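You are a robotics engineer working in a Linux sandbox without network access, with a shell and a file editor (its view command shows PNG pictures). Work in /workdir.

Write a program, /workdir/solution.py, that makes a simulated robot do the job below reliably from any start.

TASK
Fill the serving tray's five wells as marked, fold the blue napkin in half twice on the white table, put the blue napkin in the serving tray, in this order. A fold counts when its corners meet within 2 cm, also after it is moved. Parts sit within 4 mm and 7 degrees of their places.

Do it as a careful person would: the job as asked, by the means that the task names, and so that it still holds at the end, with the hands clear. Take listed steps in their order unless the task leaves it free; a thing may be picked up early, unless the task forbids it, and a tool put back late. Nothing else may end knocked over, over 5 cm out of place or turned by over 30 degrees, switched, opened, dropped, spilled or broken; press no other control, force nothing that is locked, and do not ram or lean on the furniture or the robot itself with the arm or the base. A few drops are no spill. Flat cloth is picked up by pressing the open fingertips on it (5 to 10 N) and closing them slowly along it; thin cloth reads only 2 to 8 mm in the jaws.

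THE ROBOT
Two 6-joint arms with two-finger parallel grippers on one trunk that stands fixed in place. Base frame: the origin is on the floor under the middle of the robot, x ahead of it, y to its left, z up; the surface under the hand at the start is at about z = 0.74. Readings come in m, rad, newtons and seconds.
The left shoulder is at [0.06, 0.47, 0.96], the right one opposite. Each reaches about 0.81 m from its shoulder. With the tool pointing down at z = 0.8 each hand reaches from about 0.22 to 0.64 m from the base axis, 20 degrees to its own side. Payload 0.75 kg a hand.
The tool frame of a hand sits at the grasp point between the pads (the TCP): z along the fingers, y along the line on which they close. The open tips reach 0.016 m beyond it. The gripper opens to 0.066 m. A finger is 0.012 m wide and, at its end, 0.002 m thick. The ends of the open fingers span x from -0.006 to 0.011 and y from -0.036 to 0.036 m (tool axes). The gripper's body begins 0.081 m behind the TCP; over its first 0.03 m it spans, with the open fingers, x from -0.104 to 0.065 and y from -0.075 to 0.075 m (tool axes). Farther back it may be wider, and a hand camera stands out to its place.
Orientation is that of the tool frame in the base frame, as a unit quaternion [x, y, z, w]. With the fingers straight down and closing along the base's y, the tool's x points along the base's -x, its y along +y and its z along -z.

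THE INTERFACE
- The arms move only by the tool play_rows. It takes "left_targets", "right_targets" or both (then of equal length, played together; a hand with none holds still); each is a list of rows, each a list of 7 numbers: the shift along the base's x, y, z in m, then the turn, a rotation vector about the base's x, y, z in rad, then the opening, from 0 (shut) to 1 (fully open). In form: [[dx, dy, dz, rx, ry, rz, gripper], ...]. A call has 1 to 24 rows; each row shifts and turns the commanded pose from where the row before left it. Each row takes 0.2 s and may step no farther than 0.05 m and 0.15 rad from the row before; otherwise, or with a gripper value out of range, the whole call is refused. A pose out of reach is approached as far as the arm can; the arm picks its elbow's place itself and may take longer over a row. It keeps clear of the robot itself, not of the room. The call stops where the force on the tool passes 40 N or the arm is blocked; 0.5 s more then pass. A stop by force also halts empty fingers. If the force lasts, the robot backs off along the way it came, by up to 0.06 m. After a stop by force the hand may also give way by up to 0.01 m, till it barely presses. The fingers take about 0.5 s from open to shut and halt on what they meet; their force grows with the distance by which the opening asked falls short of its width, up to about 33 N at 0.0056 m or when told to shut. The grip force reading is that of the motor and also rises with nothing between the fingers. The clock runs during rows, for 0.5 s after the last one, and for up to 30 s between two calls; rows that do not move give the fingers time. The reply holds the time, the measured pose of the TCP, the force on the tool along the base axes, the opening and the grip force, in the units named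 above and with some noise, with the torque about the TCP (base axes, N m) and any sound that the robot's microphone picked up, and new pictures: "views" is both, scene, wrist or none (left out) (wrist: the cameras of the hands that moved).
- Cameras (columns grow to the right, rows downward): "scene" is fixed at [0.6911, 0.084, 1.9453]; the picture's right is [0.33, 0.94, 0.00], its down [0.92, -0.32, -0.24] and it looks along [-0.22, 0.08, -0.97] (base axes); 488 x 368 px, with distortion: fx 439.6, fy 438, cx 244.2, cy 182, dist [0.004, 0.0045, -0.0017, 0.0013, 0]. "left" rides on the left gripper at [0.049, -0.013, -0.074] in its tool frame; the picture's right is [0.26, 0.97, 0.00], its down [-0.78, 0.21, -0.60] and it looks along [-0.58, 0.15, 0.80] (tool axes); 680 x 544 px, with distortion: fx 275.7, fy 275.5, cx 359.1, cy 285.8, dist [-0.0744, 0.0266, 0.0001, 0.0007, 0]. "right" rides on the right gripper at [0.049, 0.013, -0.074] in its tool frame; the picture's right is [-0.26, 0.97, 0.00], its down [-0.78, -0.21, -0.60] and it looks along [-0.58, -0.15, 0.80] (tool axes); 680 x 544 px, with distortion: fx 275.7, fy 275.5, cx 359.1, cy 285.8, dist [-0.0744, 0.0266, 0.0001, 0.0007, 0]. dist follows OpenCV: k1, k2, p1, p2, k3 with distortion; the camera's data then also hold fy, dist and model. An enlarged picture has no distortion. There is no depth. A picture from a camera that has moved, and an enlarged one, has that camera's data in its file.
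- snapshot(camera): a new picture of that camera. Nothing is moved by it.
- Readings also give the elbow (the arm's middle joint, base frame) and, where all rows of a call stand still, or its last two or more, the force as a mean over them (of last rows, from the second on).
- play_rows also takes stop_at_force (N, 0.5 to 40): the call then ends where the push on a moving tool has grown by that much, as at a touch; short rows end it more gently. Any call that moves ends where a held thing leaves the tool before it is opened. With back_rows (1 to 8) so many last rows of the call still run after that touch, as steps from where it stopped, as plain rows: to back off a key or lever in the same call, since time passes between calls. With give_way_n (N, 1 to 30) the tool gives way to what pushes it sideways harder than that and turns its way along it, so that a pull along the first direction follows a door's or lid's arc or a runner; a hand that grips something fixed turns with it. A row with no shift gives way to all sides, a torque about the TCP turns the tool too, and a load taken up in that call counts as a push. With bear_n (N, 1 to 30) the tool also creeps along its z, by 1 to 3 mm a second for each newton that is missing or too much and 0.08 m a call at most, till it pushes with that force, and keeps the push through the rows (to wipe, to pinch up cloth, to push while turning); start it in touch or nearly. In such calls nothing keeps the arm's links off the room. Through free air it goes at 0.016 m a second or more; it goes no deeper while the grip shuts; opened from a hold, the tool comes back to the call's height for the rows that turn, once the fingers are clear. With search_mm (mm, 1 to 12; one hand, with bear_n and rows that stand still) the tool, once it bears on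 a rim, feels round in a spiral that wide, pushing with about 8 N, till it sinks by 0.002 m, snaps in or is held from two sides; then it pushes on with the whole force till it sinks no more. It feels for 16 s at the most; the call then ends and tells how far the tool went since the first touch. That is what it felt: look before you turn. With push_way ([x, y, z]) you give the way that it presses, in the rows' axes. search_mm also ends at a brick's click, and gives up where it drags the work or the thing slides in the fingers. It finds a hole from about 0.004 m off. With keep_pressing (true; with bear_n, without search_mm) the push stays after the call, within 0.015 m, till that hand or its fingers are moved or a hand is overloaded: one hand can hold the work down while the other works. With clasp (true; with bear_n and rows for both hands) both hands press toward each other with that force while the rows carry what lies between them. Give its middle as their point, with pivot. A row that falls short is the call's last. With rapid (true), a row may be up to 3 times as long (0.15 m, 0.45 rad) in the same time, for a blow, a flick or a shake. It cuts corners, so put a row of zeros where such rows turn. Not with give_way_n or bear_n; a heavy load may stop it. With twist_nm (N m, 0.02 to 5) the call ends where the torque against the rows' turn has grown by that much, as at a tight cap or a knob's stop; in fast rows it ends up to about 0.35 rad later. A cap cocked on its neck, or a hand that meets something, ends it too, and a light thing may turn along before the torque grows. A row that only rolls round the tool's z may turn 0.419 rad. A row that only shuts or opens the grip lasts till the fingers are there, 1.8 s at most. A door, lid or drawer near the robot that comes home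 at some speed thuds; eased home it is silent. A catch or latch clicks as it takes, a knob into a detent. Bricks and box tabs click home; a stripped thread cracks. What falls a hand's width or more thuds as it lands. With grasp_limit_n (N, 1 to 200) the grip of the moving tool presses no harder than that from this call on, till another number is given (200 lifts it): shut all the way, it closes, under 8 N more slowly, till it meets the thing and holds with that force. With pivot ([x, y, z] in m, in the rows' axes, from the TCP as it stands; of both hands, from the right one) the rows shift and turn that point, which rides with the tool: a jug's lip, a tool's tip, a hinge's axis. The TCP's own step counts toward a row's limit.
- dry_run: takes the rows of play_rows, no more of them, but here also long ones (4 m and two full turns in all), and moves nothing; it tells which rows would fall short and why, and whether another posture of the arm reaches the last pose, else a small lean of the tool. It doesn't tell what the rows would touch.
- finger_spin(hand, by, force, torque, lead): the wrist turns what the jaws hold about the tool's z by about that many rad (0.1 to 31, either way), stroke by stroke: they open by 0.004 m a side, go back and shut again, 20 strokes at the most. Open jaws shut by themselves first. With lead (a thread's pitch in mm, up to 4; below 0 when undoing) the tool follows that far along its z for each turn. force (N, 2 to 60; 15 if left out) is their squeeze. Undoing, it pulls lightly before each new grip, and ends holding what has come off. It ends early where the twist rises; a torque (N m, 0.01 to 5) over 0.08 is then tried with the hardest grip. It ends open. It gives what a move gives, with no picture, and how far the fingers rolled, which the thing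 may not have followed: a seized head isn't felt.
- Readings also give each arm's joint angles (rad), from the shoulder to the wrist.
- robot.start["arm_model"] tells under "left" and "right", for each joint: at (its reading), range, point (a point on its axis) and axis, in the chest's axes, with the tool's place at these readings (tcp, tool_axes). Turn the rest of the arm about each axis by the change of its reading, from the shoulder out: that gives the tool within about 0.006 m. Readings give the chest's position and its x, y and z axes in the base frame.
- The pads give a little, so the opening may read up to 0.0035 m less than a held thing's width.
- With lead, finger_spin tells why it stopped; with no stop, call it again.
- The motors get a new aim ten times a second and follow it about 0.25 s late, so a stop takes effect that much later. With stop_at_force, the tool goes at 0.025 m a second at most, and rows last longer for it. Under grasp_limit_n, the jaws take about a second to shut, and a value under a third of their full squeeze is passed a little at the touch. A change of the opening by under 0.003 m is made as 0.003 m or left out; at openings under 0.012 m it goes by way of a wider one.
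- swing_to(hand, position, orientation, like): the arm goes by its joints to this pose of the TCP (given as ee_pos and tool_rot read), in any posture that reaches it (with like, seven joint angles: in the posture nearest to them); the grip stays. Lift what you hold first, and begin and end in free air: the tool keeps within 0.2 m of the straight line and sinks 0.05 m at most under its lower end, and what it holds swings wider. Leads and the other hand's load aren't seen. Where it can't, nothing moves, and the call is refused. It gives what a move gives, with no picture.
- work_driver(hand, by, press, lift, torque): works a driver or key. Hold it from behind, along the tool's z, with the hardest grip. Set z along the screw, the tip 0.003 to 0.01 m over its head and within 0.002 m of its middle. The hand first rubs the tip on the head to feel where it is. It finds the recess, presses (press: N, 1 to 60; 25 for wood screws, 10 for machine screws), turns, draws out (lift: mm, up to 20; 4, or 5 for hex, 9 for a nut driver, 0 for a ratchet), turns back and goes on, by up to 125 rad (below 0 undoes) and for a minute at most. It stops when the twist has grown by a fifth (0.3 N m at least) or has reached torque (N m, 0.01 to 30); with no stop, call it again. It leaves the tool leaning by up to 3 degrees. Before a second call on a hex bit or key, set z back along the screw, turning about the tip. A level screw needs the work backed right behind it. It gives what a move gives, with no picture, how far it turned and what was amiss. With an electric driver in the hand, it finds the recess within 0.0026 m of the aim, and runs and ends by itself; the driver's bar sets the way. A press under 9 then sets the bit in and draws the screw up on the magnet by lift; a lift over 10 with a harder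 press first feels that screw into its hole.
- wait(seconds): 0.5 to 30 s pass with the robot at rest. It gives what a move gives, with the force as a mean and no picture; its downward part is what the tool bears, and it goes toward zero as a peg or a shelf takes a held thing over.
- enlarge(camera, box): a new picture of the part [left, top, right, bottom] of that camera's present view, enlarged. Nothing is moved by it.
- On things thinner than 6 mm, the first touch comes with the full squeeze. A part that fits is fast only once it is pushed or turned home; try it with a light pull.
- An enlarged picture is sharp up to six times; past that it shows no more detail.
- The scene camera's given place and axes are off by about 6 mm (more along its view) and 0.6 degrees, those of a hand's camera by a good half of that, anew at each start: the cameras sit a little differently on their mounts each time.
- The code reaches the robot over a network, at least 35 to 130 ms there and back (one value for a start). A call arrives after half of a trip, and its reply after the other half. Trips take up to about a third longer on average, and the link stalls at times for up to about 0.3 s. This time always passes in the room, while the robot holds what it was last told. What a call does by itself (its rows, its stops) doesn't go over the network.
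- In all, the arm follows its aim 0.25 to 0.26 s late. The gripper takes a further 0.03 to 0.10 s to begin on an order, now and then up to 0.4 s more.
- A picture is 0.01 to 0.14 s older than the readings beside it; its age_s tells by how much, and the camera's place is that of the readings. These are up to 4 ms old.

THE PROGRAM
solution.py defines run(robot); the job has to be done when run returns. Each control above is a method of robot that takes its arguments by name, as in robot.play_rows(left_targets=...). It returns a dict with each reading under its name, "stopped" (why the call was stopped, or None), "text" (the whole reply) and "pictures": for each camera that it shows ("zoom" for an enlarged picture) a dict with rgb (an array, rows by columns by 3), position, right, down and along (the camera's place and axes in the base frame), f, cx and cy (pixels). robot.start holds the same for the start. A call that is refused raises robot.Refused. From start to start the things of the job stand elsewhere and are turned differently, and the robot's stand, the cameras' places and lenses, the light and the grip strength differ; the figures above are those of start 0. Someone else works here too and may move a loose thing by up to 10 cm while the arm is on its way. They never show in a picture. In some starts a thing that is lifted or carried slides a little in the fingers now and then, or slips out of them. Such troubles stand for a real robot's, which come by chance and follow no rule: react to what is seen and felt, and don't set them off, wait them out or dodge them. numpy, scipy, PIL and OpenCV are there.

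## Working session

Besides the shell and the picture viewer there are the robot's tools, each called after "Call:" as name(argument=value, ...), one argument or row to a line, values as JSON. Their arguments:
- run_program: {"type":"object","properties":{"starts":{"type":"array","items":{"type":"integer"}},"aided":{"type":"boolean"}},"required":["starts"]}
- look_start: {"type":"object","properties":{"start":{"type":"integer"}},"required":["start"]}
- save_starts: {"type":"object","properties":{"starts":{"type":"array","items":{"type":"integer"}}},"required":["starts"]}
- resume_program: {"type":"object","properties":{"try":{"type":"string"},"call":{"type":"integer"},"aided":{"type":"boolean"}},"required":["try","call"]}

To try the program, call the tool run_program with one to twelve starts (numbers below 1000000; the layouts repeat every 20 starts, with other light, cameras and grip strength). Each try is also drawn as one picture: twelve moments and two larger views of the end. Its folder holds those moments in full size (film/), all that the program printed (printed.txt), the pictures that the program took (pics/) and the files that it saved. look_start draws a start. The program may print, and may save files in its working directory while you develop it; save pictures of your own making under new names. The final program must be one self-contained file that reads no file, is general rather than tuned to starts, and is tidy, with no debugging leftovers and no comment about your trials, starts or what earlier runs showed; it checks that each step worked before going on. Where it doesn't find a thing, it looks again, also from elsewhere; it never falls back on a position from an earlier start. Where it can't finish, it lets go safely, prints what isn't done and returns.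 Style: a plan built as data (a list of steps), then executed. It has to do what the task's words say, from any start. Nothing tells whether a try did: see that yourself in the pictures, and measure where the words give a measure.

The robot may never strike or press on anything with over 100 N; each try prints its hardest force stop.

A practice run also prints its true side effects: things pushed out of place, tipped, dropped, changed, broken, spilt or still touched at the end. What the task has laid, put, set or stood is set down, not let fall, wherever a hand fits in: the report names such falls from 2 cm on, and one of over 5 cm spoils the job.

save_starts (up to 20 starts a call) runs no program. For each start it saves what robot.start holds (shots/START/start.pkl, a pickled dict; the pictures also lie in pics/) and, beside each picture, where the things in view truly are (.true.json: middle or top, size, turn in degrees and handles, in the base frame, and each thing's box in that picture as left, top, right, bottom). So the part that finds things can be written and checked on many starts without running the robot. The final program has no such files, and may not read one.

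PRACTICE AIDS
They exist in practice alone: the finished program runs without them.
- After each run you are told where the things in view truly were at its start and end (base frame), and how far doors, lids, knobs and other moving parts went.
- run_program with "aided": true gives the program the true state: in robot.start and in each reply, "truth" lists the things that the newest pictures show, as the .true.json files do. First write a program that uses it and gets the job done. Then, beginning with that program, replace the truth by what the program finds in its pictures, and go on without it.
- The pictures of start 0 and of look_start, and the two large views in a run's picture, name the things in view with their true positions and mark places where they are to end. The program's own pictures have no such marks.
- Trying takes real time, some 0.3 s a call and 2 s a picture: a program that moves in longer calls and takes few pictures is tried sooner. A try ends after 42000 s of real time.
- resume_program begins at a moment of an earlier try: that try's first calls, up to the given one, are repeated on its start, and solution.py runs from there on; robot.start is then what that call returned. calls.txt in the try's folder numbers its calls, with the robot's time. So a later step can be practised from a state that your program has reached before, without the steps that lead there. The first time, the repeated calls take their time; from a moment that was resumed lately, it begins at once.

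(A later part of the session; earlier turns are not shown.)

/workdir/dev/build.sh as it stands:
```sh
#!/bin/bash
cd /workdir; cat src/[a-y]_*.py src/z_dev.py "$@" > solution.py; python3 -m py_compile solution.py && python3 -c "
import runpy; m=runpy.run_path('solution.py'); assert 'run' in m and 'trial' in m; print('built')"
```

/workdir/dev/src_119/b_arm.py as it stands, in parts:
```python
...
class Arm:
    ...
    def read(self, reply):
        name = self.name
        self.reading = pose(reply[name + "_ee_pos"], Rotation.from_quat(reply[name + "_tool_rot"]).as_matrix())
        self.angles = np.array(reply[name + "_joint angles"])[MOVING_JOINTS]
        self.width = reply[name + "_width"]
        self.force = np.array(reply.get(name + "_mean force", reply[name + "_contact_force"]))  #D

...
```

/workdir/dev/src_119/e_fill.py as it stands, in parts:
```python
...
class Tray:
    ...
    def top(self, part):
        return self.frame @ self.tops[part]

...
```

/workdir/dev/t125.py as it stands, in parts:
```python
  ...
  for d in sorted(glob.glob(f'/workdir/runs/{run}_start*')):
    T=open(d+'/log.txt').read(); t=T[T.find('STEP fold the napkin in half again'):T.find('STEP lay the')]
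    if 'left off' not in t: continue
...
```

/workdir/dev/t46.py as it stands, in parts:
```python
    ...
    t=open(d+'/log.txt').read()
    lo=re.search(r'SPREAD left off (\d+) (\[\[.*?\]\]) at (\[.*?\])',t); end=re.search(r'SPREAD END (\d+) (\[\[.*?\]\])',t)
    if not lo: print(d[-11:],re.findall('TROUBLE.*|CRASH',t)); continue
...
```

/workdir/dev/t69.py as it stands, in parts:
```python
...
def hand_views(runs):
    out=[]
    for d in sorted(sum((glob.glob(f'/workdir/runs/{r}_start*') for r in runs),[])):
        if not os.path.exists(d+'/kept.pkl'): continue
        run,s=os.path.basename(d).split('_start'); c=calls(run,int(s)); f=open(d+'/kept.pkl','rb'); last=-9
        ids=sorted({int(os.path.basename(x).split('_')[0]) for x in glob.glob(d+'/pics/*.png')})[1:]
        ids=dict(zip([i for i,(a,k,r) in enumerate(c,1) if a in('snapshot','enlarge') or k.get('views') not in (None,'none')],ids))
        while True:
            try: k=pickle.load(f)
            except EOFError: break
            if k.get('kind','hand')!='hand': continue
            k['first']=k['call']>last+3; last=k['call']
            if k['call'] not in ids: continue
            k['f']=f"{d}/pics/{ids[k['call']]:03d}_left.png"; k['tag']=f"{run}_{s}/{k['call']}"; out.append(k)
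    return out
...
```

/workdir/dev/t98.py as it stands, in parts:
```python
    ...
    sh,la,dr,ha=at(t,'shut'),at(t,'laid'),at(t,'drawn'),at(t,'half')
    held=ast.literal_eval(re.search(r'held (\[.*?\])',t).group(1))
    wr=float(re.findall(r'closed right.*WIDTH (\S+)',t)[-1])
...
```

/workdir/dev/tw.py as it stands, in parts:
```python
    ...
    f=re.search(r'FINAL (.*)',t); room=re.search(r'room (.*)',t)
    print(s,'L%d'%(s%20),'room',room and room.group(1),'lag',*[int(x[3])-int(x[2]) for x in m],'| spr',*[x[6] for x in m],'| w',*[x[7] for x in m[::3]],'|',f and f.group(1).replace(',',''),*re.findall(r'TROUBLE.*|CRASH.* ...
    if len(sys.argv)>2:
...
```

Call:
run_program(
  starts=[554,562,564,567,556,557,569,574],
  aided=true,
)

```text
start 554: the program crashed; ended at 0 s after 0 calls; force stops 0; side effects: none; picture: runs/121_start554/film.png
truly, at the start (base frame, m): serving tray middle [0.528, 0.38, 0.756], turned -174.0 degrees; juice glass middle [0.442, 0.38, 0.786], turned -174.0 degrees; green dip pot middle [0.476, 0.48, 0.769], turned -174.0 degrees; yellow butter pot middle [0.576, 0.491, 0.767], turned -174.0 degrees; white salt shaker middle [0.621, 0.4, 0.773], turned -174.0 degrees; black pepper shaker middle [0.537, 0.391, 0.773], turned -174.0 degrees; blue napkin middle [0.434, -0.046, 0.74], its own corners [[0.232, 0.123, 0.741], [0.268, -0.239, 0.741], [0.627, -0.209, 0.741], [0.59, 0.152, 0.741]], 100% lying open; white table top [0.52, 0.13, 0.74], turned -90.0 degrees; serving tray top [0.523, 0.421, 0.746], turned -174.0 degrees
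truly, at the end (base frame, m): serving tray middle [0.528, 0.38, 0.756], turned -174.0 degrees; juice glass middle [0.442, 0.38, 0.786], turned -174.0 degrees; green dip pot middle [0.476, 0.48, 0.769], turned -174.0 degrees; yellow butter pot middle [0.576, 0.491, 0.767], turned -174.0 degrees; white salt shaker middle [0.621, 0.4, 0.773], turned -174.0 degrees; black pepper shaker middle [0.537, 0.391, 0.773], turned -174.0 degrees; blue napkin middle [0.434, -0.046, 0.74], its own corners [[0.232, 0.123, 0.741], [0.268, -0.239, 0.741], [0.627, -0.209, 0.741], [0.59, 0.152, 0.741]], 100% lying open; white table top [0.52, 0.13, 0.74], turned -90.0 degrees; serving tray top [0.523, 0.421, 0.746], turned -174.0 degrees
Traceback (most recent call last):
  File "solution.py", line 2469, in <module>
    def look(body, tag, height=CLOTH_Z, points=None):
                               ^^^^^^^
NameError: name 'CLOTH_Z' is not defined

start 562: the program crashed; ended at 0 s after 0 calls; force stops 0; side effects: none; picture: runs/121_start562/film.png
truly, at the start (base frame, m): serving tray middle [0.565, 0.343, 0.756], turned -88.0 degrees; juice glass middle [0.557, 0.258, 0.786], turned -88.0 degrees; green dip pot middle [0.461, 0.3, 0.769], turned -88.0 degrees; yellow butter pot middle [0.458, 0.4, 0.767], turned -88.0 degrees; white salt shaker middle [0.552, 0.438, 0.773], turned -88.0 degrees; black pepper shaker middle [0.554, 0.353, 0.773], turned -88.0 degrees; blue napkin middle [0.442, -0.074, 0.74], its own corners [[0.27, 0.125, 0.741], [0.247, -0.237, 0.741], [0.606, -0.266, 0.741], [0.628, 0.096, 0.741]], 100% lying open; white table top [0.52, 0.13, 0.74], turned -90.0 degrees; serving tray top [0.523, 0.342, 0.746], turned -88.0 degrees
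truly, at the end (base frame, m): serving tray middle [0.565, 0.343, 0.756], turned -88.0 degrees; juice glass middle [0.557, 0.258, 0.786], turned -88.0 degrees; green dip pot middle [0.461, 0.3, 0.769], turned -88.0 degrees; yellow butter pot middle [0.458, 0.4, 0.767], turned -88.0 degrees; white salt shaker middle [0.552, 0.438, 0.773], turned -88.0 degrees; black pepper shaker middle [0.554, 0.353, 0.773], turned -88.0 degrees; blue napkin middle [0.442, -0.074, 0.74], its own corners [[0.27, 0.125, 0.741], [0.247, -0.237, 0.741], [0.606, -0.266, 0.741], [0.628, 0.096, 0.741]], 100% lying open; white table top [0.52, 0.13, 0.74], turned -90.0 degrees; serving tray top [0.523, 0.342, 0.746], turned -88.0 degrees
Traceback (most recent call last):
  File "solution.py", line 2469, in <module>
    def look(body, tag, height=CLOTH_Z, points=None):
                               ^^^^^^^
NameError: name 'CLOTH_Z' is not defined

start 564: the program crashed; ended at 0 s after 0 calls; force stops 0; side effects: none; picture: runs/121_start564/film.png
truly, at the start (base frame, m): serving tray middle [0.465, 0.354, 0.756], turned -94.0 degrees; juice glass middle [0.45, 0.27, 0.786], turned -94.0 degrees; green dip pot middle [0.358, 0.321, 0.769], turned -94.0 degrees; yellow butter pot middle [0.364, 0.421, 0.767], turned -94.0 degrees; white salt shaker middle [0.461, 0.45, 0.773], turned -94.0 degrees; black pepper shaker middle [0.456, 0.365, 0.773], turned -94.0 degrees; blue napkin middle [0.477, -0.009, 0.74], its own corners [[0.269, 0.152, 0.741], [0.318, -0.206, 0.741], [0.675, -0.165, 0.741], [0.626, 0.194, 0.741]], 100% lying open; white table top [0.57, 0.13, 0.74], turned -90.0 degrees; serving tray top [0.424, 0.357, 0.746], turned -94.0 degrees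; red screw cap middle [0.33, -0.428, 0.757], turned 0.0 degrees
truly, at the end (base frame, m): serving tray middle [0.465, 0.354, 0.756], turned -94.0 degrees; juice glass middle [0.45, 0.27, 0.786], turned -94.0 degrees; green dip pot middle [0.358, 0.321, 0.769], turned -94.0 degrees; yellow butter pot middle [0.364, 0.421, 0.767], turned -94.0 degrees; white salt shaker middle [0.461, 0.45, 0.773], turned -94.0 degrees; black pepper shaker middle [0.456, 0.365, 0.773], turned -94.0 degrees; blue napkin middle [0.477, -0.009, 0.74], its own corners [[0.269, 0.152, 0.741], [0.318, -0.206, 0.741], [0.675, -0.165, 0.741], [0.626, 0.194, 0.741]], 100% lying open; white table top [0.57, 0.13, 0.74], turned -90.0 degrees; serving tray top [0.424, 0.357, 0.746], turned -94.0 degrees; red screw cap middle [0.33, -0.428, 0.757], turned 0.0 degrees
Traceback (most recent call last):
  File "solution.py", line 2469, in <module>
    def look(body, tag, height=CLOTH_Z, points=None):
                               ^^^^^^^
NameError: name 'CLOTH_Z' is not defined

start 567: the program crashed; ended at 0 s after 0 calls; force stops 0; side effects: none; picture: runs/121_start567/film.png
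truly, at the start (base frame, m): serving tray middle [0.461, 0.385, 0.756], turned 177.0 degrees; juice glass middle [0.377, 0.399, 0.786], turned 177.0 degrees; green dip pot middle [0.427, 0.492, 0.769], turned 177.0 degrees; yellow butter pot middle [0.526, 0.487, 0.767], turned 177.0 degrees; white salt shaker middle [0.557, 0.39, 0.773], turned 177.0 degrees; black pepper shaker middle [0.472, 0.394, 0.773], turned 177.0 degrees; blue napkin middle [0.481, -0.078, 0.74], its own corners [[0.306, 0.119, 0.741], [0.288, -0.244, 0.741], [0.647, -0.268, 0.741], [0.665, 0.094, 0.741]], 100% lying open; white table top [0.57, 0.13, 0.74], turned -90.0 degrees; serving tray top [0.463, 0.426, 0.746], turned 177.0 degrees
truly, at the end (base frame, m): serving tray middle [0.461, 0.385, 0.756], turned 177.0 degrees; juice glass middle [0.377, 0.399, 0.786], turned 177.0 degrees; green dip pot middle [0.427, 0.492, 0.769], turned 177.0 degrees; yellow butter pot middle [0.526, 0.487, 0.767], turned 177.0 degrees; white salt shaker middle [0.557, 0.39, 0.773], turned 177.0 degrees; black pepper shaker middle [0.472, 0.394, 0.773], turned 177.0 degrees; blue napkin middle [0.481, -0.078, 0.74], its own corners [[0.306, 0.119, 0.741], [0.288, -0.244, 0.741], [0.647, -0.268, 0.741], [0.665, 0.094, 0.741]], 100% lying open; white table top [0.57, 0.13, 0.74], turned -90.0 degrees; serving tray top [0.463, 0.426, 0.746], turned 177.0 degrees
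Traceback (most recent call last):
  File "solution.py", line 2469, in <module>
    def look(body, tag, height=CLOTH_Z, points=None):
                               ^^^^^^^
NameError: name 'CLOTH_Z' is not defined

start 556: the program crashed; ended at 0 s after 0 calls; force stops 0; side effects: none; picture: runs/121_start556/film.png
truly, at the start (base frame, m): serving tray middle [0.528, 0.376, 0.756], turned -81.0 degrees; juice glass middle [0.53, 0.291, 0.786], turned -81.0 degrees; green dip pot middle [0.43, 0.321, 0.769], turned -81.0 degrees; yellow butter pot middle [0.415, 0.42, 0.767], turned -81.0 degrees; white salt shaker middle [0.504, 0.469, 0.773], turned -81.0 degrees; black pepper shaker middle [0.516, 0.385, 0.773], turned -81.0 degrees; blue napkin middle [0.451, -0.076, 0.74], its own corners [[0.287, 0.13, 0.741], [0.25, -0.231, 0.741], [0.607, -0.275, 0.741], [0.644, 0.086, 0.741]], 100% lying open; white table top [0.52, 0.13, 0.74], turned -90.0 degrees; serving tray top [0.487, 0.37, 0.746], turned -81.0 degrees
truly, at the end (base frame, m): serving tray middle [0.528, 0.376, 0.756], turned -81.0 degrees; juice glass middle [0.53, 0.291, 0.786], turned -81.0 degrees; green dip pot middle [0.43, 0.321, 0.769], turned -81.0 degrees; yellow butter pot middle [0.415, 0.42, 0.767], turned -81.0 degrees; white salt shaker middle [0.504, 0.469, 0.773], turned -81.0 degrees; black pepper shaker middle [0.516, 0.385, 0.773], turned -81.0 degrees; blue napkin middle [0.451, -0.076, 0.74], its own corners [[0.287, 0.13, 0.741], [0.25, -0.231, 0.741], [0.607, -0.275, 0.741], [0.644, 0.086, 0.741]], 100% lying open; white table top [0.52, 0.13, 0.74], turned -90.0 degrees; serving tray top [0.487, 0.37, 0.746], turned -81.0 degrees
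Traceback (most recent call last):
  File "solution.py", line 2469, in <module>
    def look(body, tag, height=CLOTH_Z, points=None):
                               ^^^^^^^
NameError: name 'CLOTH_Z' is not defined

start 557: the program crashed; ended at 0 s after 0 calls; force stops 0; side effects: none; picture: runs/121_start557/film.png
truly, at the start (base frame, m): serving tray middle [0.561, 0.351, 0.756], turned 78.0 degrees; juice glass middle [0.588, 0.432, 0.786], turned 78.0 degrees; green dip pot middle [0.672, 0.369, 0.769], turned 78.0 degrees; yellow butter pot middle [0.652, 0.271, 0.767], turned 78.0 degrees; white salt shaker middle [0.552, 0.256, 0.773], turned 78.0 degrees; black pepper shaker middle [0.569, 0.339, 0.773], turned 78.0 degrees; blue napkin middle [0.495, -0.02, 0.74], its own corners [[0.311, 0.169, 0.741], [0.309, -0.194, 0.741], [0.67, -0.203, 0.741], [0.672, 0.161, 0.741]], 100% lying open; white table top [0.57, 0.13, 0.74], turned -90.0 degrees; serving tray top [0.602, 0.343, 0.746], turned 78.0 degrees
truly, at the end (base frame, m): serving tray middle [0.561, 0.351, 0.756], turned 78.0 degrees; juice glass middle [0.588, 0.432, 0.786], turned 78.0 degrees; green dip pot middle [0.672, 0.369, 0.769], turned 78.0 degrees; yellow butter pot middle [0.652, 0.271, 0.767], turned 78.0 degrees; white salt shaker middle [0.552, 0.256, 0.773], turned 78.0 degrees; black pepper shaker middle [0.569, 0.339, 0.773], turned 78.0 degrees; blue napkin middle [0.495, -0.02, 0.74], its own corners [[0.311, 0.169, 0.741], [0.309, -0.194, 0.741], [0.67, -0.203, 0.741], [0.672, 0.161, 0.741]], 100% lying open; white table top [0.57, 0.13, 0.74], turned -90.0 degrees; serving tray top [0.602, 0.343, 0.746], turned 78.0 degrees
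Traceback (most recent call last):
  File "solution.py", line 2469, in <module>
    def look(body, tag, height=CLOTH_Z, points=None):
                               ^^^^^^^
NameError: name 'CLOTH_Z' is not defined

start 569: the program crashed; ended at 0 s after 0 calls; force stops 0; side effects: none; picture: runs/121_start569/film.png
truly, at the start (base frame, m): serving tray middle [0.446, 0.347, 0.756], turned -91.0 degrees; juice glass middle [0.434, 0.262, 0.786], turned -91.0 degrees; green dip pot middle [0.34, 0.309, 0.769], turned -91.0 degrees; yellow butter pot middle [0.342, 0.409, 0.767], turned -91.0 degrees; white salt shaker middle [0.438, 0.442, 0.773], turned -91.0 degrees; black pepper shaker middle [0.436, 0.357, 0.773], turned -91.0 degrees; blue napkin middle [0.462, -0.107, 0.74], its own corners [[0.293, 0.095, 0.741], [0.264, -0.267, 0.741], [0.623, -0.302, 0.741], [0.651, 0.06, 0.741]], 100% lying open; white table top [0.52, 0.08, 0.74], turned -90.0 degrees; serving tray top [0.405, 0.348, 0.746], turned -91.0 degrees
truly, at the end (base frame, m): serving tray middle [0.446, 0.347, 0.756], turned -91.0 degrees; juice glass middle [0.434, 0.262, 0.786], turned -91.0 degrees; green dip pot middle [0.34, 0.309, 0.769], turned -91.0 degrees; yellow butter pot middle [0.342, 0.409, 0.767], turned -91.0 degrees; white salt shaker middle [0.438, 0.442, 0.773], turned -91.0 degrees; black pepper shaker middle [0.436, 0.357, 0.773], turned -91.0 degrees; blue napkin middle [0.462, -0.107, 0.74], its own corners [[0.293, 0.095, 0.741], [0.264, -0.267, 0.741], [0.623, -0.302, 0.741], [0.651, 0.06, 0.741]], 100% lying open; white table top [0.52, 0.08, 0.74], turned -90.0 degrees; serving tray top [0.405, 0.348, 0.746], turned -91.0 degrees
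Traceback (most recent call last):
  File "solution.py", line 2469, in <module>
    def look(body, tag, height=CLOTH_Z, points=None):
                               ^^^^^^^
NameError: name 'CLOTH_Z' is not defined

start 574: the program crashed; ended at 0 s after 0 calls; force stops 0; side effects: none; picture: runs/121_start574/film.png
truly, at the start (base frame, m): serving tray middle [0.528, 0.38, 0.756], turned -174.0 degrees; juice glass middle [0.442, 0.38, 0.786], turned -174.0 degrees; green dip pot middle [0.476, 0.48, 0.769], turned -174.0 degrees; yellow butter pot middle [0.576, 0.491, 0.767], turned -174.0 degrees; white salt shaker middle [0.621, 0.4, 0.773], turned -174.0 degrees; black pepper shaker middle [0.537, 0.391, 0.773], turned -174.0 degrees; blue napkin middle [0.434, -0.046, 0.74], its own corners [[0.232, 0.123, 0.741], [0.268, -0.239, 0.741], [0.627, -0.209, 0.741], [0.59, 0.152, 0.741]], 100% lying open; white table top [0.52, 0.13, 0.74], turned -90.0 degrees; serving tray top [0.523, 0.421, 0.746], turned -174.0 degrees
truly, at the end (base frame, m): serving tray middle [0.528, 0.38, 0.756], turned -174.0 degrees; juice glass middle [0.442, 0.38, 0.786], turned -174.0 degrees; green dip pot middle [0.476, 0.48, 0.769], turned -174.0 degrees; yellow butter pot middle [0.576, 0.491, 0.767], turned -174.0 degrees; white salt shaker middle [0.621, 0.4, 0.773], turned -174.0 degrees; black pepper shaker middle [0.537, 0.391, 0.773], turned -174.0 degrees; blue napkin middle [0.434, -0.046, 0.74], its own corners [[0.232, 0.123, 0.741], [0.268, -0.239, 0.741], [0.627, -0.209, 0.741], [0.59, 0.152, 0.741]], 100% lying open; white table top [0.52, 0.13, 0.74], turned -90.0 degrees; serving tray top [0.523, 0.421, 0.746], turned -174.0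 degrees
Traceback (most recent call last):
  File "solution.py", line 2469, in <module>
    def look(body, tag, height=CLOTH_Z, points=None):
                               ^^^^^^^
NameError: name 'CLOTH_Z' is not defined
```

```bash
cd /workdir && echo 'def trial(robot): drive(robot, lambda s: {})' > dev/e38.py && dev/build.sh dev/e38.py && cat dev/V.json && ls dev/jobs | grep -v taken | wc -l
```

```text
built
{}
0
```

Call:
run_program(
  starts=[554,562,564,567,556,557,569,574],
  aided=true,
)

```text
start 554: the program ran to its end; ended at 302 s after 163 calls; force stops 0; side effects: none; picture: runs/122_start554/film.png
truly, at the start (base frame, m): serving tray middle [0.528, 0.38, 0.756], turned -174.0 degrees; juice glass middle [0.442, 0.38, 0.786], turned -174.0 degrees; green dip pot middle [0.476, 0.48, 0.769], turned -174.0 degrees; yellow butter pot middle [0.576, 0.491, 0.767], turned -174.0 degrees; white salt shaker middle [0.621, 0.4, 0.773], turned -174.0 degrees; black pepper shaker middle [0.537, 0.391, 0.773], turned -174.0 degrees; blue napkin middle [0.434, -0.046, 0.74], its own corners [[0.232, 0.123, 0.741], [0.268, -0.239, 0.741], [0.627, -0.209, 0.741], [0.59, 0.152, 0.741]], 100% lying open; white table top [0.52, 0.13, 0.74], turned -90.0 degrees; serving tray top [0.523, 0.421, 0.746], turned -174.0 degrees
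truly, at the end (base frame, m): serving tray middle [0.528, 0.38, 0.756], turned -174.0 degrees; juice glass middle [0.655, 0.265, 0.798], turned 177.0 degrees; green dip pot middle [0.584, 0.257, 0.781], turned 151.0 degrees; yellow butter pot middle [0.523, 0.25, 0.779], turned 163.0 degrees; white salt shaker middle [0.47, 0.244, 0.785], turned 161.0 degrees; black pepper shaker middle [0.423, 0.239, 0.785], turned 161.0 degrees; blue napkin middle [0.49, 0.419, 0.75], its own corners [[0.408, 0.331, 0.749], [0.406, 0.326, 0.747], [0.402, 0.328, 0.747], [0.406, 0.339, 0.748]], 26% lying open; white table top [0.52, 0.13, 0.74], turned -90.0 degrees; serving tray top [0.523, 0.421, 0.746], turned -174.0 degrees; yellow screw cap middle [0.28, -0.493, 0.757], turned 0.0 degrees; blue screw cap middle [0.28, -0.558, 0.757], turned 0.0 degrees; red screw cap middle [0.28, -0.428, 0.757], turned 0.0 degrees; white dripper middle [0.355, -0.501, 0.76], turned 0.0 degrees; white dripper middle [0.355, -0.549, 0.76], turned 0.0 degrees; green screw cap middle [0.28, -0.623, 0.757], turned 0.0 degrees; white dripper middle [0.355, -0.453, 0.76], turned 0.0 degrees

start 562: the program ran to its end; ended at 372 s after 204 calls; force stops 1, the hardest at 40 N; side effects: none; picture: runs/122_start562/film.png
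truly, at the start (base frame, m): serving tray middle [0.565, 0.343, 0.756], turned -88.0 degrees; juice glass middle [0.557, 0.258, 0.786], turned -88.0 degrees; green dip pot middle [0.461, 0.3, 0.769], turned -88.0 degrees; yellow butter pot middle [0.458, 0.4, 0.767], turned -88.0 degrees; white salt shaker middle [0.552, 0.438, 0.773], turned -88.0 degrees; black pepper shaker middle [0.554, 0.353, 0.773], turned -88.0 degrees; blue napkin middle [0.442, -0.074, 0.74], its own corners [[0.27, 0.125, 0.741], [0.247, -0.237, 0.741], [0.606, -0.266, 0.741], [0.628, 0.096, 0.741]], 100% lying open; white table top [0.52, 0.13, 0.74], turned -90.0 degrees; serving tray top [0.523, 0.342, 0.746], turned -88.0 degrees
truly, at the end (base frame, m): serving tray middle [0.565, 0.343, 0.756], turned -88.0 degrees; juice glass middle [0.69, 0.459, 0.798], turned -81.0 degrees; green dip pot middle [0.692, 0.389, 0.781], turned -7.0 degrees; yellow butter pot middle [0.694, 0.328, 0.779], turned -158.0 degrees; white salt shaker middle [0.694, 0.276, 0.785], turned -99.0 degrees; black pepper shaker middle [0.696, 0.228, 0.785], turned -65.0 degrees; blue napkin middle [0.525, 0.337, 0.749], its own corners [[0.443, 0.239, 0.748], [0.448, 0.241, 0.747], [0.449, 0.249, 0.748], [0.442, 0.247, 0.748]], 26% lying open; white table top [0.52, 0.13, 0.74], turned -90.0 degrees; serving tray top [0.523, 0.342, 0.746], turned -88.0 degrees; yellow screw cap middle [0.28, -0.493, 0.757], turned 0.0 degrees; blue screw cap middle [0.28, -0.558, 0.757], turned 0.0 degrees; red screw cap middle [0.28, -0.428, 0.757], turned 0.0 degrees; white dripper middle [0.355, -0.501, 0.76], turned 0.0 degrees; white dripper middle [0.355, -0.549, 0.76], turned 0.0 degrees; green screw cap middle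 [0.28, -0.623, 0.757], turned 0.0 degrees; white dripper middle [0.355, -0.453, 0.76], turned 0.0 degrees
Trying again: the dip pot or the tray has moved.
Trying again: an arm was stopped on its way (stopped in row 13 (left hand): the force on the tool passed its limit at 40 N (the readings are from after the stop); the commanded pose is now the measured one).

start 564: the program ran to its end; ended at 295 s after 158 calls; force stops 0; side effects: none; picture: runs/122_start564/film.png
truly, at the start (base frame, m): serving tray middle [0.465, 0.354, 0.756], turned -94.0 degrees; juice glass middle [0.45, 0.27, 0.786], turned -94.0 degrees; green dip pot middle [0.358, 0.321, 0.769], turned -94.0 degrees; yellow butter pot middle [0.364, 0.421, 0.767], turned -94.0 degrees; white salt shaker middle [0.461, 0.45, 0.773], turned -94.0 degrees; black pepper shaker middle [0.456, 0.365, 0.773], turned -94.0 degrees; blue napkin middle [0.477, -0.009, 0.74], its own corners [[0.269, 0.152, 0.741], [0.318, -0.206, 0.741], [0.675, -0.165, 0.741], [0.626, 0.194, 0.741]], 100% lying open; white table top [0.57, 0.13, 0.74], turned -90.0 degrees; serving tray top [0.424, 0.357, 0.746], turned -94.0 degrees; red screw cap middle [0.33, -0.428, 0.757], turned 0.0 degrees
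truly, at the end (base frame, m): serving tray middle [0.465, 0.354, 0.756], turned -94.0 degrees; juice glass middle [0.601, 0.458, 0.798], turned -69.0 degrees; green dip pot middle [0.597, 0.389, 0.781], turned -93.0 degrees; yellow butter pot middle [0.593, 0.326, 0.779], turned -93.0 degrees; white salt shaker middle [0.589, 0.274, 0.785], turned -90.0 degrees; black pepper shaker middle [0.584, 0.226, 0.785], turned -116.0 degrees; blue napkin middle [0.423, 0.362, 0.75], its own corners [[0.328, 0.285, 0.748], [0.323, 0.286, 0.747], [0.326, 0.293, 0.748], [0.328, 0.295, 0.749]], 26% lying open; white table top [0.57, 0.13, 0.74], turned -90.0 degrees; serving tray top [0.424, 0.357, 0.746], turned -94.0 degrees; yellow screw cap middle [0.33, -0.493, 0.757], turned 0.0 degrees; red screw cap middle [0.33, -0.428, 0.757], turned 0.0 degrees; blue screw cap middle [0.33, -0.558, 0.757], turned 0.0 degrees; green screw cap middle [0.33, -0.623, 0.757], turned 0.0 degrees; white dripper middle [0.405, -0.501, 0.76], turned 0.0 degrees; white dripper middle [0.405, -0.549, 0.76], turned 0.0 degrees; dripper stand middle [0.405, -0.525, 0.748], turned -90.0 degrees

start 567: the program ran to its end; ended at 383 s after 203 calls; force stops 0; side effects: none; picture: runs/122_start567/film.png
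truly, at the start (base frame, m): serving tray middle [0.461, 0.385, 0.756], turned 177.0 degrees; juice glass middle [0.377, 0.399, 0.786], turned 177.0 degrees; green dip pot middle [0.427, 0.492, 0.769], turned 177.0 degrees; yellow butter pot middle [0.526, 0.487, 0.767], turned 177.0 degrees; white salt shaker middle [0.557, 0.39, 0.773], turned 177.0 degrees; black pepper shaker middle [0.472, 0.394, 0.773], turned 177.0 degrees; blue napkin middle [0.481, -0.078, 0.74], its own corners [[0.306, 0.119, 0.741], [0.288, -0.244, 0.741], [0.647, -0.268, 0.741], [0.665, 0.094, 0.741]], 100% lying open; white table top [0.57, 0.13, 0.74], turned -90.0 degrees; serving tray top [0.463, 0.426, 0.746], turned 177.0 degrees
truly, at the end (base frame, m): serving tray middle [0.461, 0.385, 0.756], turned 177.0 degrees; juice glass middle [0.566, 0.251, 0.798], turned 165.0 degrees; green dip pot middle [0.499, 0.254, 0.781], turned 143.0 degrees; yellow butter pot middle [0.435, 0.258, 0.779], turned 153.0 degrees; white salt shaker middle [0.381, 0.261, 0.785], turned 152.0 degrees; black pepper shaker middle [0.332, 0.262, 0.785], turned 150.0 degrees; blue napkin middle [0.454, 0.432, 0.75], its own corners [[0.35, 0.357, 0.747], [0.355, 0.359, 0.747], [0.358, 0.369, 0.748], [0.351, 0.37, 0.749]], 26% lying open; white table top [0.57, 0.13, 0.74], turned -90.0 degrees; serving tray top [0.463, 0.426, 0.746], turned 177.0 degrees; yellow screw cap middle [0.33, -0.493, 0.757], turned 0.0 degrees; blue screw cap middle [0.33, -0.558, 0.757], turned 0.0 degrees; red screw cap middle [0.33, -0.428, 0.757], turned 0.0 degrees; green screw cap middle [0.33, -0.623, 0.757], turned 0.0 degrees; white dripper middle [0.405, -0.501, 0.76], turned 0.0 degrees; white dripper middle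 [0.405, -0.453, 0.76], turned 0.0 degrees; white dripper middle [0.405, -0.549, 0.76], turned 0.0 degrees
Trying again: the juice glass is caught on the rim.

start 556: the program ran to its end; ended at 374 s after 205 calls; force stops 0; side effects: none; picture: runs/122_start556/film.png
truly, at the start (base frame, m): serving tray middle [0.528, 0.376, 0.756], turned -81.0 degrees; juice glass middle [0.53, 0.291, 0.786], turned -81.0 degrees; green dip pot middle [0.43, 0.321, 0.769], turned -81.0 degrees; yellow butter pot middle [0.415, 0.42, 0.767], turned -81.0 degrees; white salt shaker middle [0.504, 0.469, 0.773], turned -81.0 degrees; black pepper shaker middle [0.516, 0.385, 0.773], turned -81.0 degrees; blue napkin middle [0.451, -0.076, 0.74], its own corners [[0.287, 0.13, 0.741], [0.25, -0.231, 0.741], [0.607, -0.275, 0.741], [0.644, 0.086, 0.741]], 100% lying open; white table top [0.52, 0.13, 0.74], turned -90.0 degrees; serving tray top [0.487, 0.37, 0.746], turned -81.0 degrees
truly, at the end (base frame, m): serving tray middle [0.528, 0.376, 0.756], turned -82.0 degrees; juice glass middle [0.637, 0.507, 0.798], turned -58.0 degrees; green dip pot middle [0.648, 0.438, 0.781], turned -82.0 degrees; yellow butter pot middle [0.656, 0.375, 0.779], turned 52.0 degrees; white salt shaker middle [0.664, 0.324, 0.785], turned -114.0 degrees; black pepper shaker middle [0.671, 0.276, 0.785], turned -106.0 degrees; blue napkin middle [0.482, 0.361, 0.749], its own corners [[0.409, 0.256, 0.747], [0.413, 0.26, 0.747], [0.414, 0.268, 0.748], [0.406, 0.267, 0.748]], 26% lying open; white table top [0.52, 0.13, 0.74], turned -90.0 degrees; serving tray top [0.487, 0.37, 0.746], turned -82.0 degrees; yellow screw cap middle [0.28, -0.493, 0.757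], turned 0.0 degrees; blue screw cap middle [0.28, -0.558, 0.757], turned 0.0 degrees; red screw cap middle [0.28, -0.428, 0.757], turned 0.0 degrees; green screw cap middle [0.28, -0.623, 0.757], turned 0.0 degrees; white dripper middle [0.355, -0.501, 0.76], turned 0.0 degrees; white dripper middle [0.355, -0.549, 0.76], turned 0.0 degrees; white dripper middle [0.355, -0.453, 0.76], turned 0.0 degrees
Trying again: the pepper shaker is caught on the rim.

start 557: the program ran to its end; ended at 355 s after 186 calls; force stops 0; side effects: none; picture: runs/122_start557/film.png
truly, at the start (base frame, m): serving tray middle [0.561, 0.351, 0.756], turned 78.0 degrees; juice glass middle [0.588, 0.432, 0.786], turned 78.0 degrees; green dip pot middle [0.672, 0.369, 0.769], turned 78.0 degrees; yellow butter pot middle [0.652, 0.271, 0.767], turned 78.0 degrees; white salt shaker middle [0.552, 0.256, 0.773], turned 78.0 degrees; black pepper shaker middle [0.569, 0.339, 0.773], turned 78.0 degrees; blue napkin middle [0.495, -0.02, 0.74], its own corners [[0.311, 0.169, 0.741], [0.309, -0.194, 0.741], [0.67, -0.203, 0.741], [0.672, 0.161, 0.741]], 100% lying open; white table top [0.57, 0.13, 0.74], turned -90.0 degrees; serving tray top [0.602, 0.343, 0.746], turned 78.0 degrees
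truly, at the end (base frame, m): serving tray middle [0.562, 0.351, 0.756], turned 78.0 degrees; juice glass middle [0.413, 0.267, 0.798], turned 43.0 degrees; green dip pot middle [0.427, 0.336, 0.781], turned 94.0 degrees; yellow butter pot middle [0.44, 0.396, 0.779], turned 91.0 degrees; white salt shaker middle [0.452, 0.449, 0.785], turned 115.0 degrees; black pepper shaker middle [0.462, 0.494, 0.785], turned 102.0 degrees; blue napkin middle [0.61, 0.35, 0.75], its own corners [[0.675, 0.235, 0.747], [0.677, 0.253, 0.747], [0.673, 0.253, 0.748], [0.665, 0.238, 0.747]], 26% lying open; white table top [0.57, 0.13, 0.74], turned -90.0 degrees; serving tray top [0.602, 0.343, 0.746], turned 78.0 degrees; yellow screw cap middle [0.33, -0.493, 0.757], turned 0.0 degrees; blue screw cap middle [0.33, -0.558, 0.757], turned 0.0 degrees; red screw cap middle [0.33, -0.428, 0.757], turned 0.0 degrees; green screw cap middle [0.33, -0.623, 0.757], turned 0.0 degrees; white dripper middle [0.405, -0.501, 0.76], turned 0.0 degrees; white dripper middle [0.405, -0.549, 0.76], turned 0.0 degrees; dripper stand middle [0.405, -0.525, 0.748], turned -90.0 degrees
Trying again: the dip pot or the tray has moved.

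start 569: the program ran to its end; ended at 294 s after 164 calls; force stops 0; side effects: none; picture: runs/122_start569/film.png
truly, at the start (base frame, m): serving tray middle [0.446, 0.347, 0.756], turned -91.0 degrees; juice glass middle [0.434, 0.262, 0.786], turned -91.0 degrees; green dip pot middle [0.34, 0.309, 0.769], turned -91.0 degrees; yellow butter pot middle [0.342, 0.409, 0.767], turned -91.0 degrees; white salt shaker middle [0.438, 0.442, 0.773], turned -91.0 degrees; black pepper shaker middle [0.436, 0.357, 0.773], turned -91.0 degrees; blue napkin middle [0.462, -0.107, 0.74], its own corners [[0.293, 0.095, 0.741], [0.264, -0.267, 0.741], [0.623, -0.302, 0.741], [0.651, 0.06, 0.741]], 100% lying open; white table top [0.52, 0.08, 0.74], turned -90.0 degrees; serving tray top [0.405, 0.348, 0.746], turned -91.0 degrees
truly, at the end (base frame, m): serving tray middle [0.446, 0.347, 0.756], turned -91.0 degrees; juice glass middle [0.578, 0.455, 0.798], turned -66.0 degrees; green dip pot middle [0.575, 0.388, 0.781], turned -29.0 degrees; yellow butter pot middle [0.575, 0.324, 0.779], turned -91.0 degrees; white salt shaker middle [0.573, 0.271, 0.785], turned -104.0 degrees; black pepper shaker middle [0.57, 0.224, 0.785], turned -91.0 degrees; blue napkin middle [0.417, 0.344, 0.749], its own corners [[0.334, 0.252, 0.749], [0.332, 0.251, 0.747], [0.335, 0.256, 0.748], [0.334, 0.262, 0.749]], 26% lying open; white table top [0.52, 0.08, 0.74], turned -90.0 degrees; serving tray top [0.405, 0.348, 0.746], turned -91.0 degrees; red screw cap middle [0.28, -0.478, 0.757], turned 0.0 degrees; yellow screw cap middle [0.28, -0.543, 0.757], turned 0.0 degrees; white dripper middle [0.355, -0.503, 0.76], turned 0.0 degrees; blue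 screw cap middle [0.28, -0.608, 0.757], turned 0.0 degrees; white dripper middle [0.355, -0.551, 0.76], turned 0.0 degrees; white dripper middle [0.355, -0.599, 0.76], turned 0.0 degrees; dripper stand middle [0.355, -0.575, 0.748], turned -90.0 degrees

start 574: the program ran to its end; ended at 351 s after 190 calls; force stops 0; side effects: tt napkin is still touched; picture: runs/122_start574/film.png
truly, at the start (base frame, m): serving tray middle [0.528, 0.38, 0.756], turned -174.0 degrees; juice glass middle [0.442, 0.38, 0.786], turned -174.0 degrees; green dip pot middle [0.476, 0.48, 0.769], turned -174.0 degrees; yellow butter pot middle [0.576, 0.491, 0.767], turned -174.0 degrees; white salt shaker middle [0.621, 0.4, 0.773], turned -174.0 degrees; black pepper shaker middle [0.537, 0.391, 0.773], turned -174.0 degrees; blue napkin middle [0.434, -0.046, 0.74], its own corners [[0.232, 0.123, 0.741], [0.268, -0.239, 0.741], [0.627, -0.209, 0.741], [0.59, 0.152, 0.741]], 100% lying open; white table top [0.52, 0.13, 0.74], turned -90.0 degrees; serving tray top [0.523, 0.421, 0.746], turned -174.0 degrees
truly, at the end (base frame, m): serving tray middle [0.528, 0.38, 0.756], turned -174.0 degrees; juice glass middle [0.652, 0.265, 0.798], turned -145.0 degrees; green dip pot middle [0.584, 0.258, 0.781], turned 150.0 degrees; yellow butter pot middle [0.522, 0.25, 0.779], turned 163.0 degrees; white salt shaker middle [0.469, 0.244, 0.785], turned 161.0 degrees; black pepper shaker middle [0.423, 0.238, 0.785], turned 162.0 degrees; blue napkin middle [0.461, -0.005, 0.745], its own corners [[0.554, -0.018, 0.781], [0.564, -0.06, 0.741], [0.566, -0.065, 0.741], [0.546, -0.025, 0.78]], 26% lying open; white table top [0.52, 0.13, 0.74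], turned -90.0 degrees; serving tray top [0.523, 0.421, 0.746], turned -174.0 degrees; white dripper middle [0.355, -0.453, 0.76], turned 0.0 degrees; red screw cap middle [0.28, -0.428, 0.757], turned 0.0 degrees; yellow screw cap middle [0.28, -0.493, 0.757], turned 0.0 degrees; dripper stand middle [0.355, -0.525, 0.748], turned -90.0 degrees; sauce caddy middle [0.475, -0.535, 0.758], turned -90.0 degrees
Trying again: the juice glass is caught on the rim.
Trying again: the juice glass is caught on the rim.
```

```bash
cd /workdir && cat > dev/t133.py <<'P'
"""one line for each second fold: t133.py RUN..."""
import sys,re,ast,glob,numpy as np
for r in sys.argv[1:]:
  for d in sorted(glob.glob(f'/workdir/runs/{r}_start*')):
    t=open(d+'/log.txt').read(); o=d.split('/')[-1].replace('_start',' ')
    k=re.findall(r"'kind': '(.*?)'",t); o+=' '+k[0] if k else ''
    try:
        held=re.findall(r'held (\[.*?\])',t)[-1]; o+=' held '+held
        seen=re.findall(r'AT seen tip off (\[.*?\]) corners from goal (\[\[.*?\]\])',t)[-1]; s=np.array(ast.literal_eval(seen[1]))-ast.literal_eval(seen[0]); o+=f' seen {s[0].tolist()} {s[3].tolist()}'
        la=re.findall(r'AT laid tip off (\[.*?\]) corners from goal (\[\[.*?\]\])',t)[-1]; l=np.array(ast.literal_eval(la[1])); top=l[[0,3]]-ast.literal_eval(la[0])
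        o+=f' tip {la[0]} low {l[1:3,:2].mean(0).round().astype(int).tolist()} top {top.tolist()}'
        b=re.findall(r'SPREAD (?:before carry|left off) (\d+) (\[\[.*?\]\])',t)[-1]; B=np.array(ast.literal_eval(b[1])); o+=f' table {b[0]} {B[[0,3],:2].tolist()}'
        o+=' end '+re.findall(r'SPREAD END (\d+)',t)[-1]
    except Exception as x: pass
    print(o.replace(', ',','),*re.findall('TROUBLE.*|CRASH.*',t))
P
python3 dev/t133.py 122; tail -22 runs/122_start574/log.txt | cut -c1-330; grep -B8 -A3 "passed its limit" runs/122_start562/log.txt | cut -c1-220
```

```text
122 554 held [31,29,-11] seen [32,28,12] [24,21,12] tip [-29,37,12] low [6,3] top [[29,21,24],[20,13,23]] table 10 [[3,3],[-6,-1]] end 13
122 556 held [32,29,-9] seen [34,25,14] [23,20,16] tip [-31,34,13] low [1,3] top [[31,18,24],[20,15,22]] table 11 [[9,-4],[-2,-9]] end 13
122 557 held [32,28,-10] seen [33,24,14] [20,18,19] tip [-30,33,17] low [2,1] top [[32,16,25],[18,12,25]] table 20 [[11,-14],[1,-18]] end 19
122 562 held [30,27,-9] seen [34,23,17] [24,17,17] tip [-28,33,14] low [2,0] top [[29,19,24],[20,12,23]] table 12 [[8,-8],[-2,-10]] end 12
122 564 held [33,28,-12] seen [33,30,11] [26,22,13] tip [-29,35,14] low [2,2] top [[30,24,22],[21,12,24]] table 10 [[9,-2],[0,-5]] end 11
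122 567 held [31,28,-11] seen [35,26,13] [24,20,15] tip [-29,35,13] low [0,1] top [[31,22,23],[21,13,22]] table 13 [[11,-2],[-2,-5]] end 15
122 569 held [33,28,-8] seen [35,28,12] [25,21,15] tip [-30,34,12] low [2,0] top [[32,21,24],[21,14,24]] table 10 [[6,-3],[-4,-4]] end 11
122 574 held [33,30,-10] seen [33,26,18] [24,20,16] tip [-31,33,15] low [2,4] top [[30,18,26],[21,12,25]] TROUBLE a pose is out of the arm's reach
    hands 60 [-119, 5, -2] [-108.  -37.  -16.] [-85.  23. 112.]
[179] t=333.9 (572) | r [370.8  12.4 786.2] e[  3.3 -11.   -7.6] F[ 2.  6. -6.] w1.9 
    test lift 1.9
[180] t=335.3 (579) | r [370.9  14.  798.5] e[ 5.4 -9.7 -5.5] F[ 1.  2. -5.] w1.9 | l [485.2  46.5 798.6] e[-1.   1.2 -2.4] F[ 8. -6. -5.] w1.9 
    hands 58 [-111, -18, -3] [-114.  -38.   -9.] [-64.  25.  92.]
[181] t=338.0 (591) | r [370.  121.3 933.5] e[ 4.6 -7.4 -2.5] F[ -6. -15.  -1.] w1.9 | l [486.4 147.7 939.9] e[ 0.  -0.3 -1.1] F[ 9. -4. -2.] w1.9 
    hands 60 [-113, -11, -10] [-125.  -54.   -2.] [-33.  53.  56.]
AT drawn tip off [-41, 217, 188] corners from goal [[-3, 238, 205], [0, 5, 1], [0, 0, 1], [-12, 233, 205]] top 0.946 w 1.9
    yaw 11.052091312983015 1.066214519427475
[184] t=341.4 (607) | r [404.5 -34.  822. ] e[ 4.6 -7.6 -5.3] F[ 6.  8. -4.] w1.9 | l [516.7  19.3 821.8] e[-1.2 -0.  -0.3] F[-9.  7.  2.] w1.9 
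    hands 49 [-113, -40, -2] [-145.  -32.   27.] [-70.  12.  84.]
[185] t=342.9 (614) | r [406.9 -50.3 808.5] e[ 2.5 -1.6  0.3] F[1. 0. 2.] w1.9 | l [522.3  -6.9 798. ] e[-0.2 -1.2 -0.4] F[-10.  10.   3.] w1.9 
    hands 39 [-116, -30, 9] [-153.  -33.   35.] [-96.   9. 108.]
[186] t=344.7 (622) | r [410.4 -76.7 781.5] e[ 1.2 -2.3 -0.5] F[0. 2. 3.] w1.9 | l [528.2 -35.  767.7] e[ 0.3 -0.9  1.5] F[-11.  10.   4.] w1.9 
    hands 36 [-119, -29, 12] [-156.  -33.   39.] [-129.   10.  140.]
AT laid tip off [-31, 33, 15] corners from goal [[-1, 51, 41], [1, 7, 1], [2, 1, 1], [-10, 45, 40]] top 0.781 w 1.9
[187] t=346.2 (628) | r [424.5 -95.9 777.7] e[-0.7 -2.7 -4.4] F[ 4.  5. -6.] w44.4 
    NAPKIN opened [[553, -18, 781], [564, -60, 741], [566, -65, 741], [546, -25, 780]] 0.781 0.26 d03 d12 d01 d23 d02 d13 10 5 59 59 63 55
[188] t=348.7 (636) | r [ 437.2 -143.3  850. ] e[ 2.4 -7.6 -5.2] F[-0.  2. -4.] w44.4 
[189] t=349.7 (639) | r [ 441.8 -144.8  862.8] e[ -2.6  -5.2 -22.7] F[-0.  1. -2.] w44.4 right hand out of reach, approached as far as the arm can: row 1 (row 1: the arm can't take that pose from this posture; short by 0.019 m and 0.017 rad) 
[190] t=350.8 (642) | r [ 442.6 -144.6  867.5] e[ 15.9  27.7 -28.6] F[ 4.  4. -4.] w44.4 right hand out of reach, approached as far as the arm can: row 1 (row 1: the arm can't take that pose from this posture; short by 0.047 m and 0.087 rad) 
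TROUBLE a pose is out of the arm's reach
[67] t=130.1 (155) | l [554.7 366.6 821.1] e[-0.7  1.5 -1.4] F[-2.  0.  4.] w48.1 
    bearings left 84 0.86 1.1 [-0.4  0.7  0.1  2.6  1.  -1.4] [-0.2  0.3 -0.2]
    sighted pepper shaker 0.62 [1.5 1.5] [-2.   0.3 31.2]
    sighted pepper shaker 0.57 [2.2 1. ] [-2.7  0.7 31.2]
[68] t=131.5 (156) | l [559.9 365.4 792.1] e[1.  0.8 0.8] F[-0.  1.  4.] w48.1 
[69] t=133.2 (158) | l [559.2 365.2 791.8] e[-0.7 -0.3 -0.3] F[ 0. -0.  2.] w26.7 
    bearings left 41 0.71 0.8 [-0.2  0.5  0.3  1.1  1.8 -0.5] [-0.1  0.2 -0.1]
    off centre pepper shaker False [ 4.7 -0.9  0.2]
[70] t=136.9 (163) | l [702.1 232.7 862.5] e[ 1.5 -4.3 27.2] F[-5.  3. -2.] w24.9 stops so far: 1, the hardest at 40 N stopped in row 13 (left hand): the force on the tool passed its limit at 40 N (the readings are from 
    NOT SEATED an arm was stopped on its way (stopped in row 13 (left hand): the force on the tool passed its limit at 40 N (the readings are from after the stop); the commanded pose is now the measured one)
[71] t=138.1 (165) | l [704.1 230.8 914. ] e[ 1.8 -2.  21.8] F[-12.   8.  -1.] w24.9 stops so far: 1, the hardest at 40 N 
    bearings left 25 0.81 2.5 [-2.8 -0.4 -1.6 -1.   2.4 -2.7] [-1.2 -0.2 -0.4]
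[73] t=143.0 (173) | l [587.5 447.8 857.3] e[ 2.2 -0.5 25.8] F[ 2. -1.  3.] w24.4 stops so far: 1, the hardest at 40 N 
```

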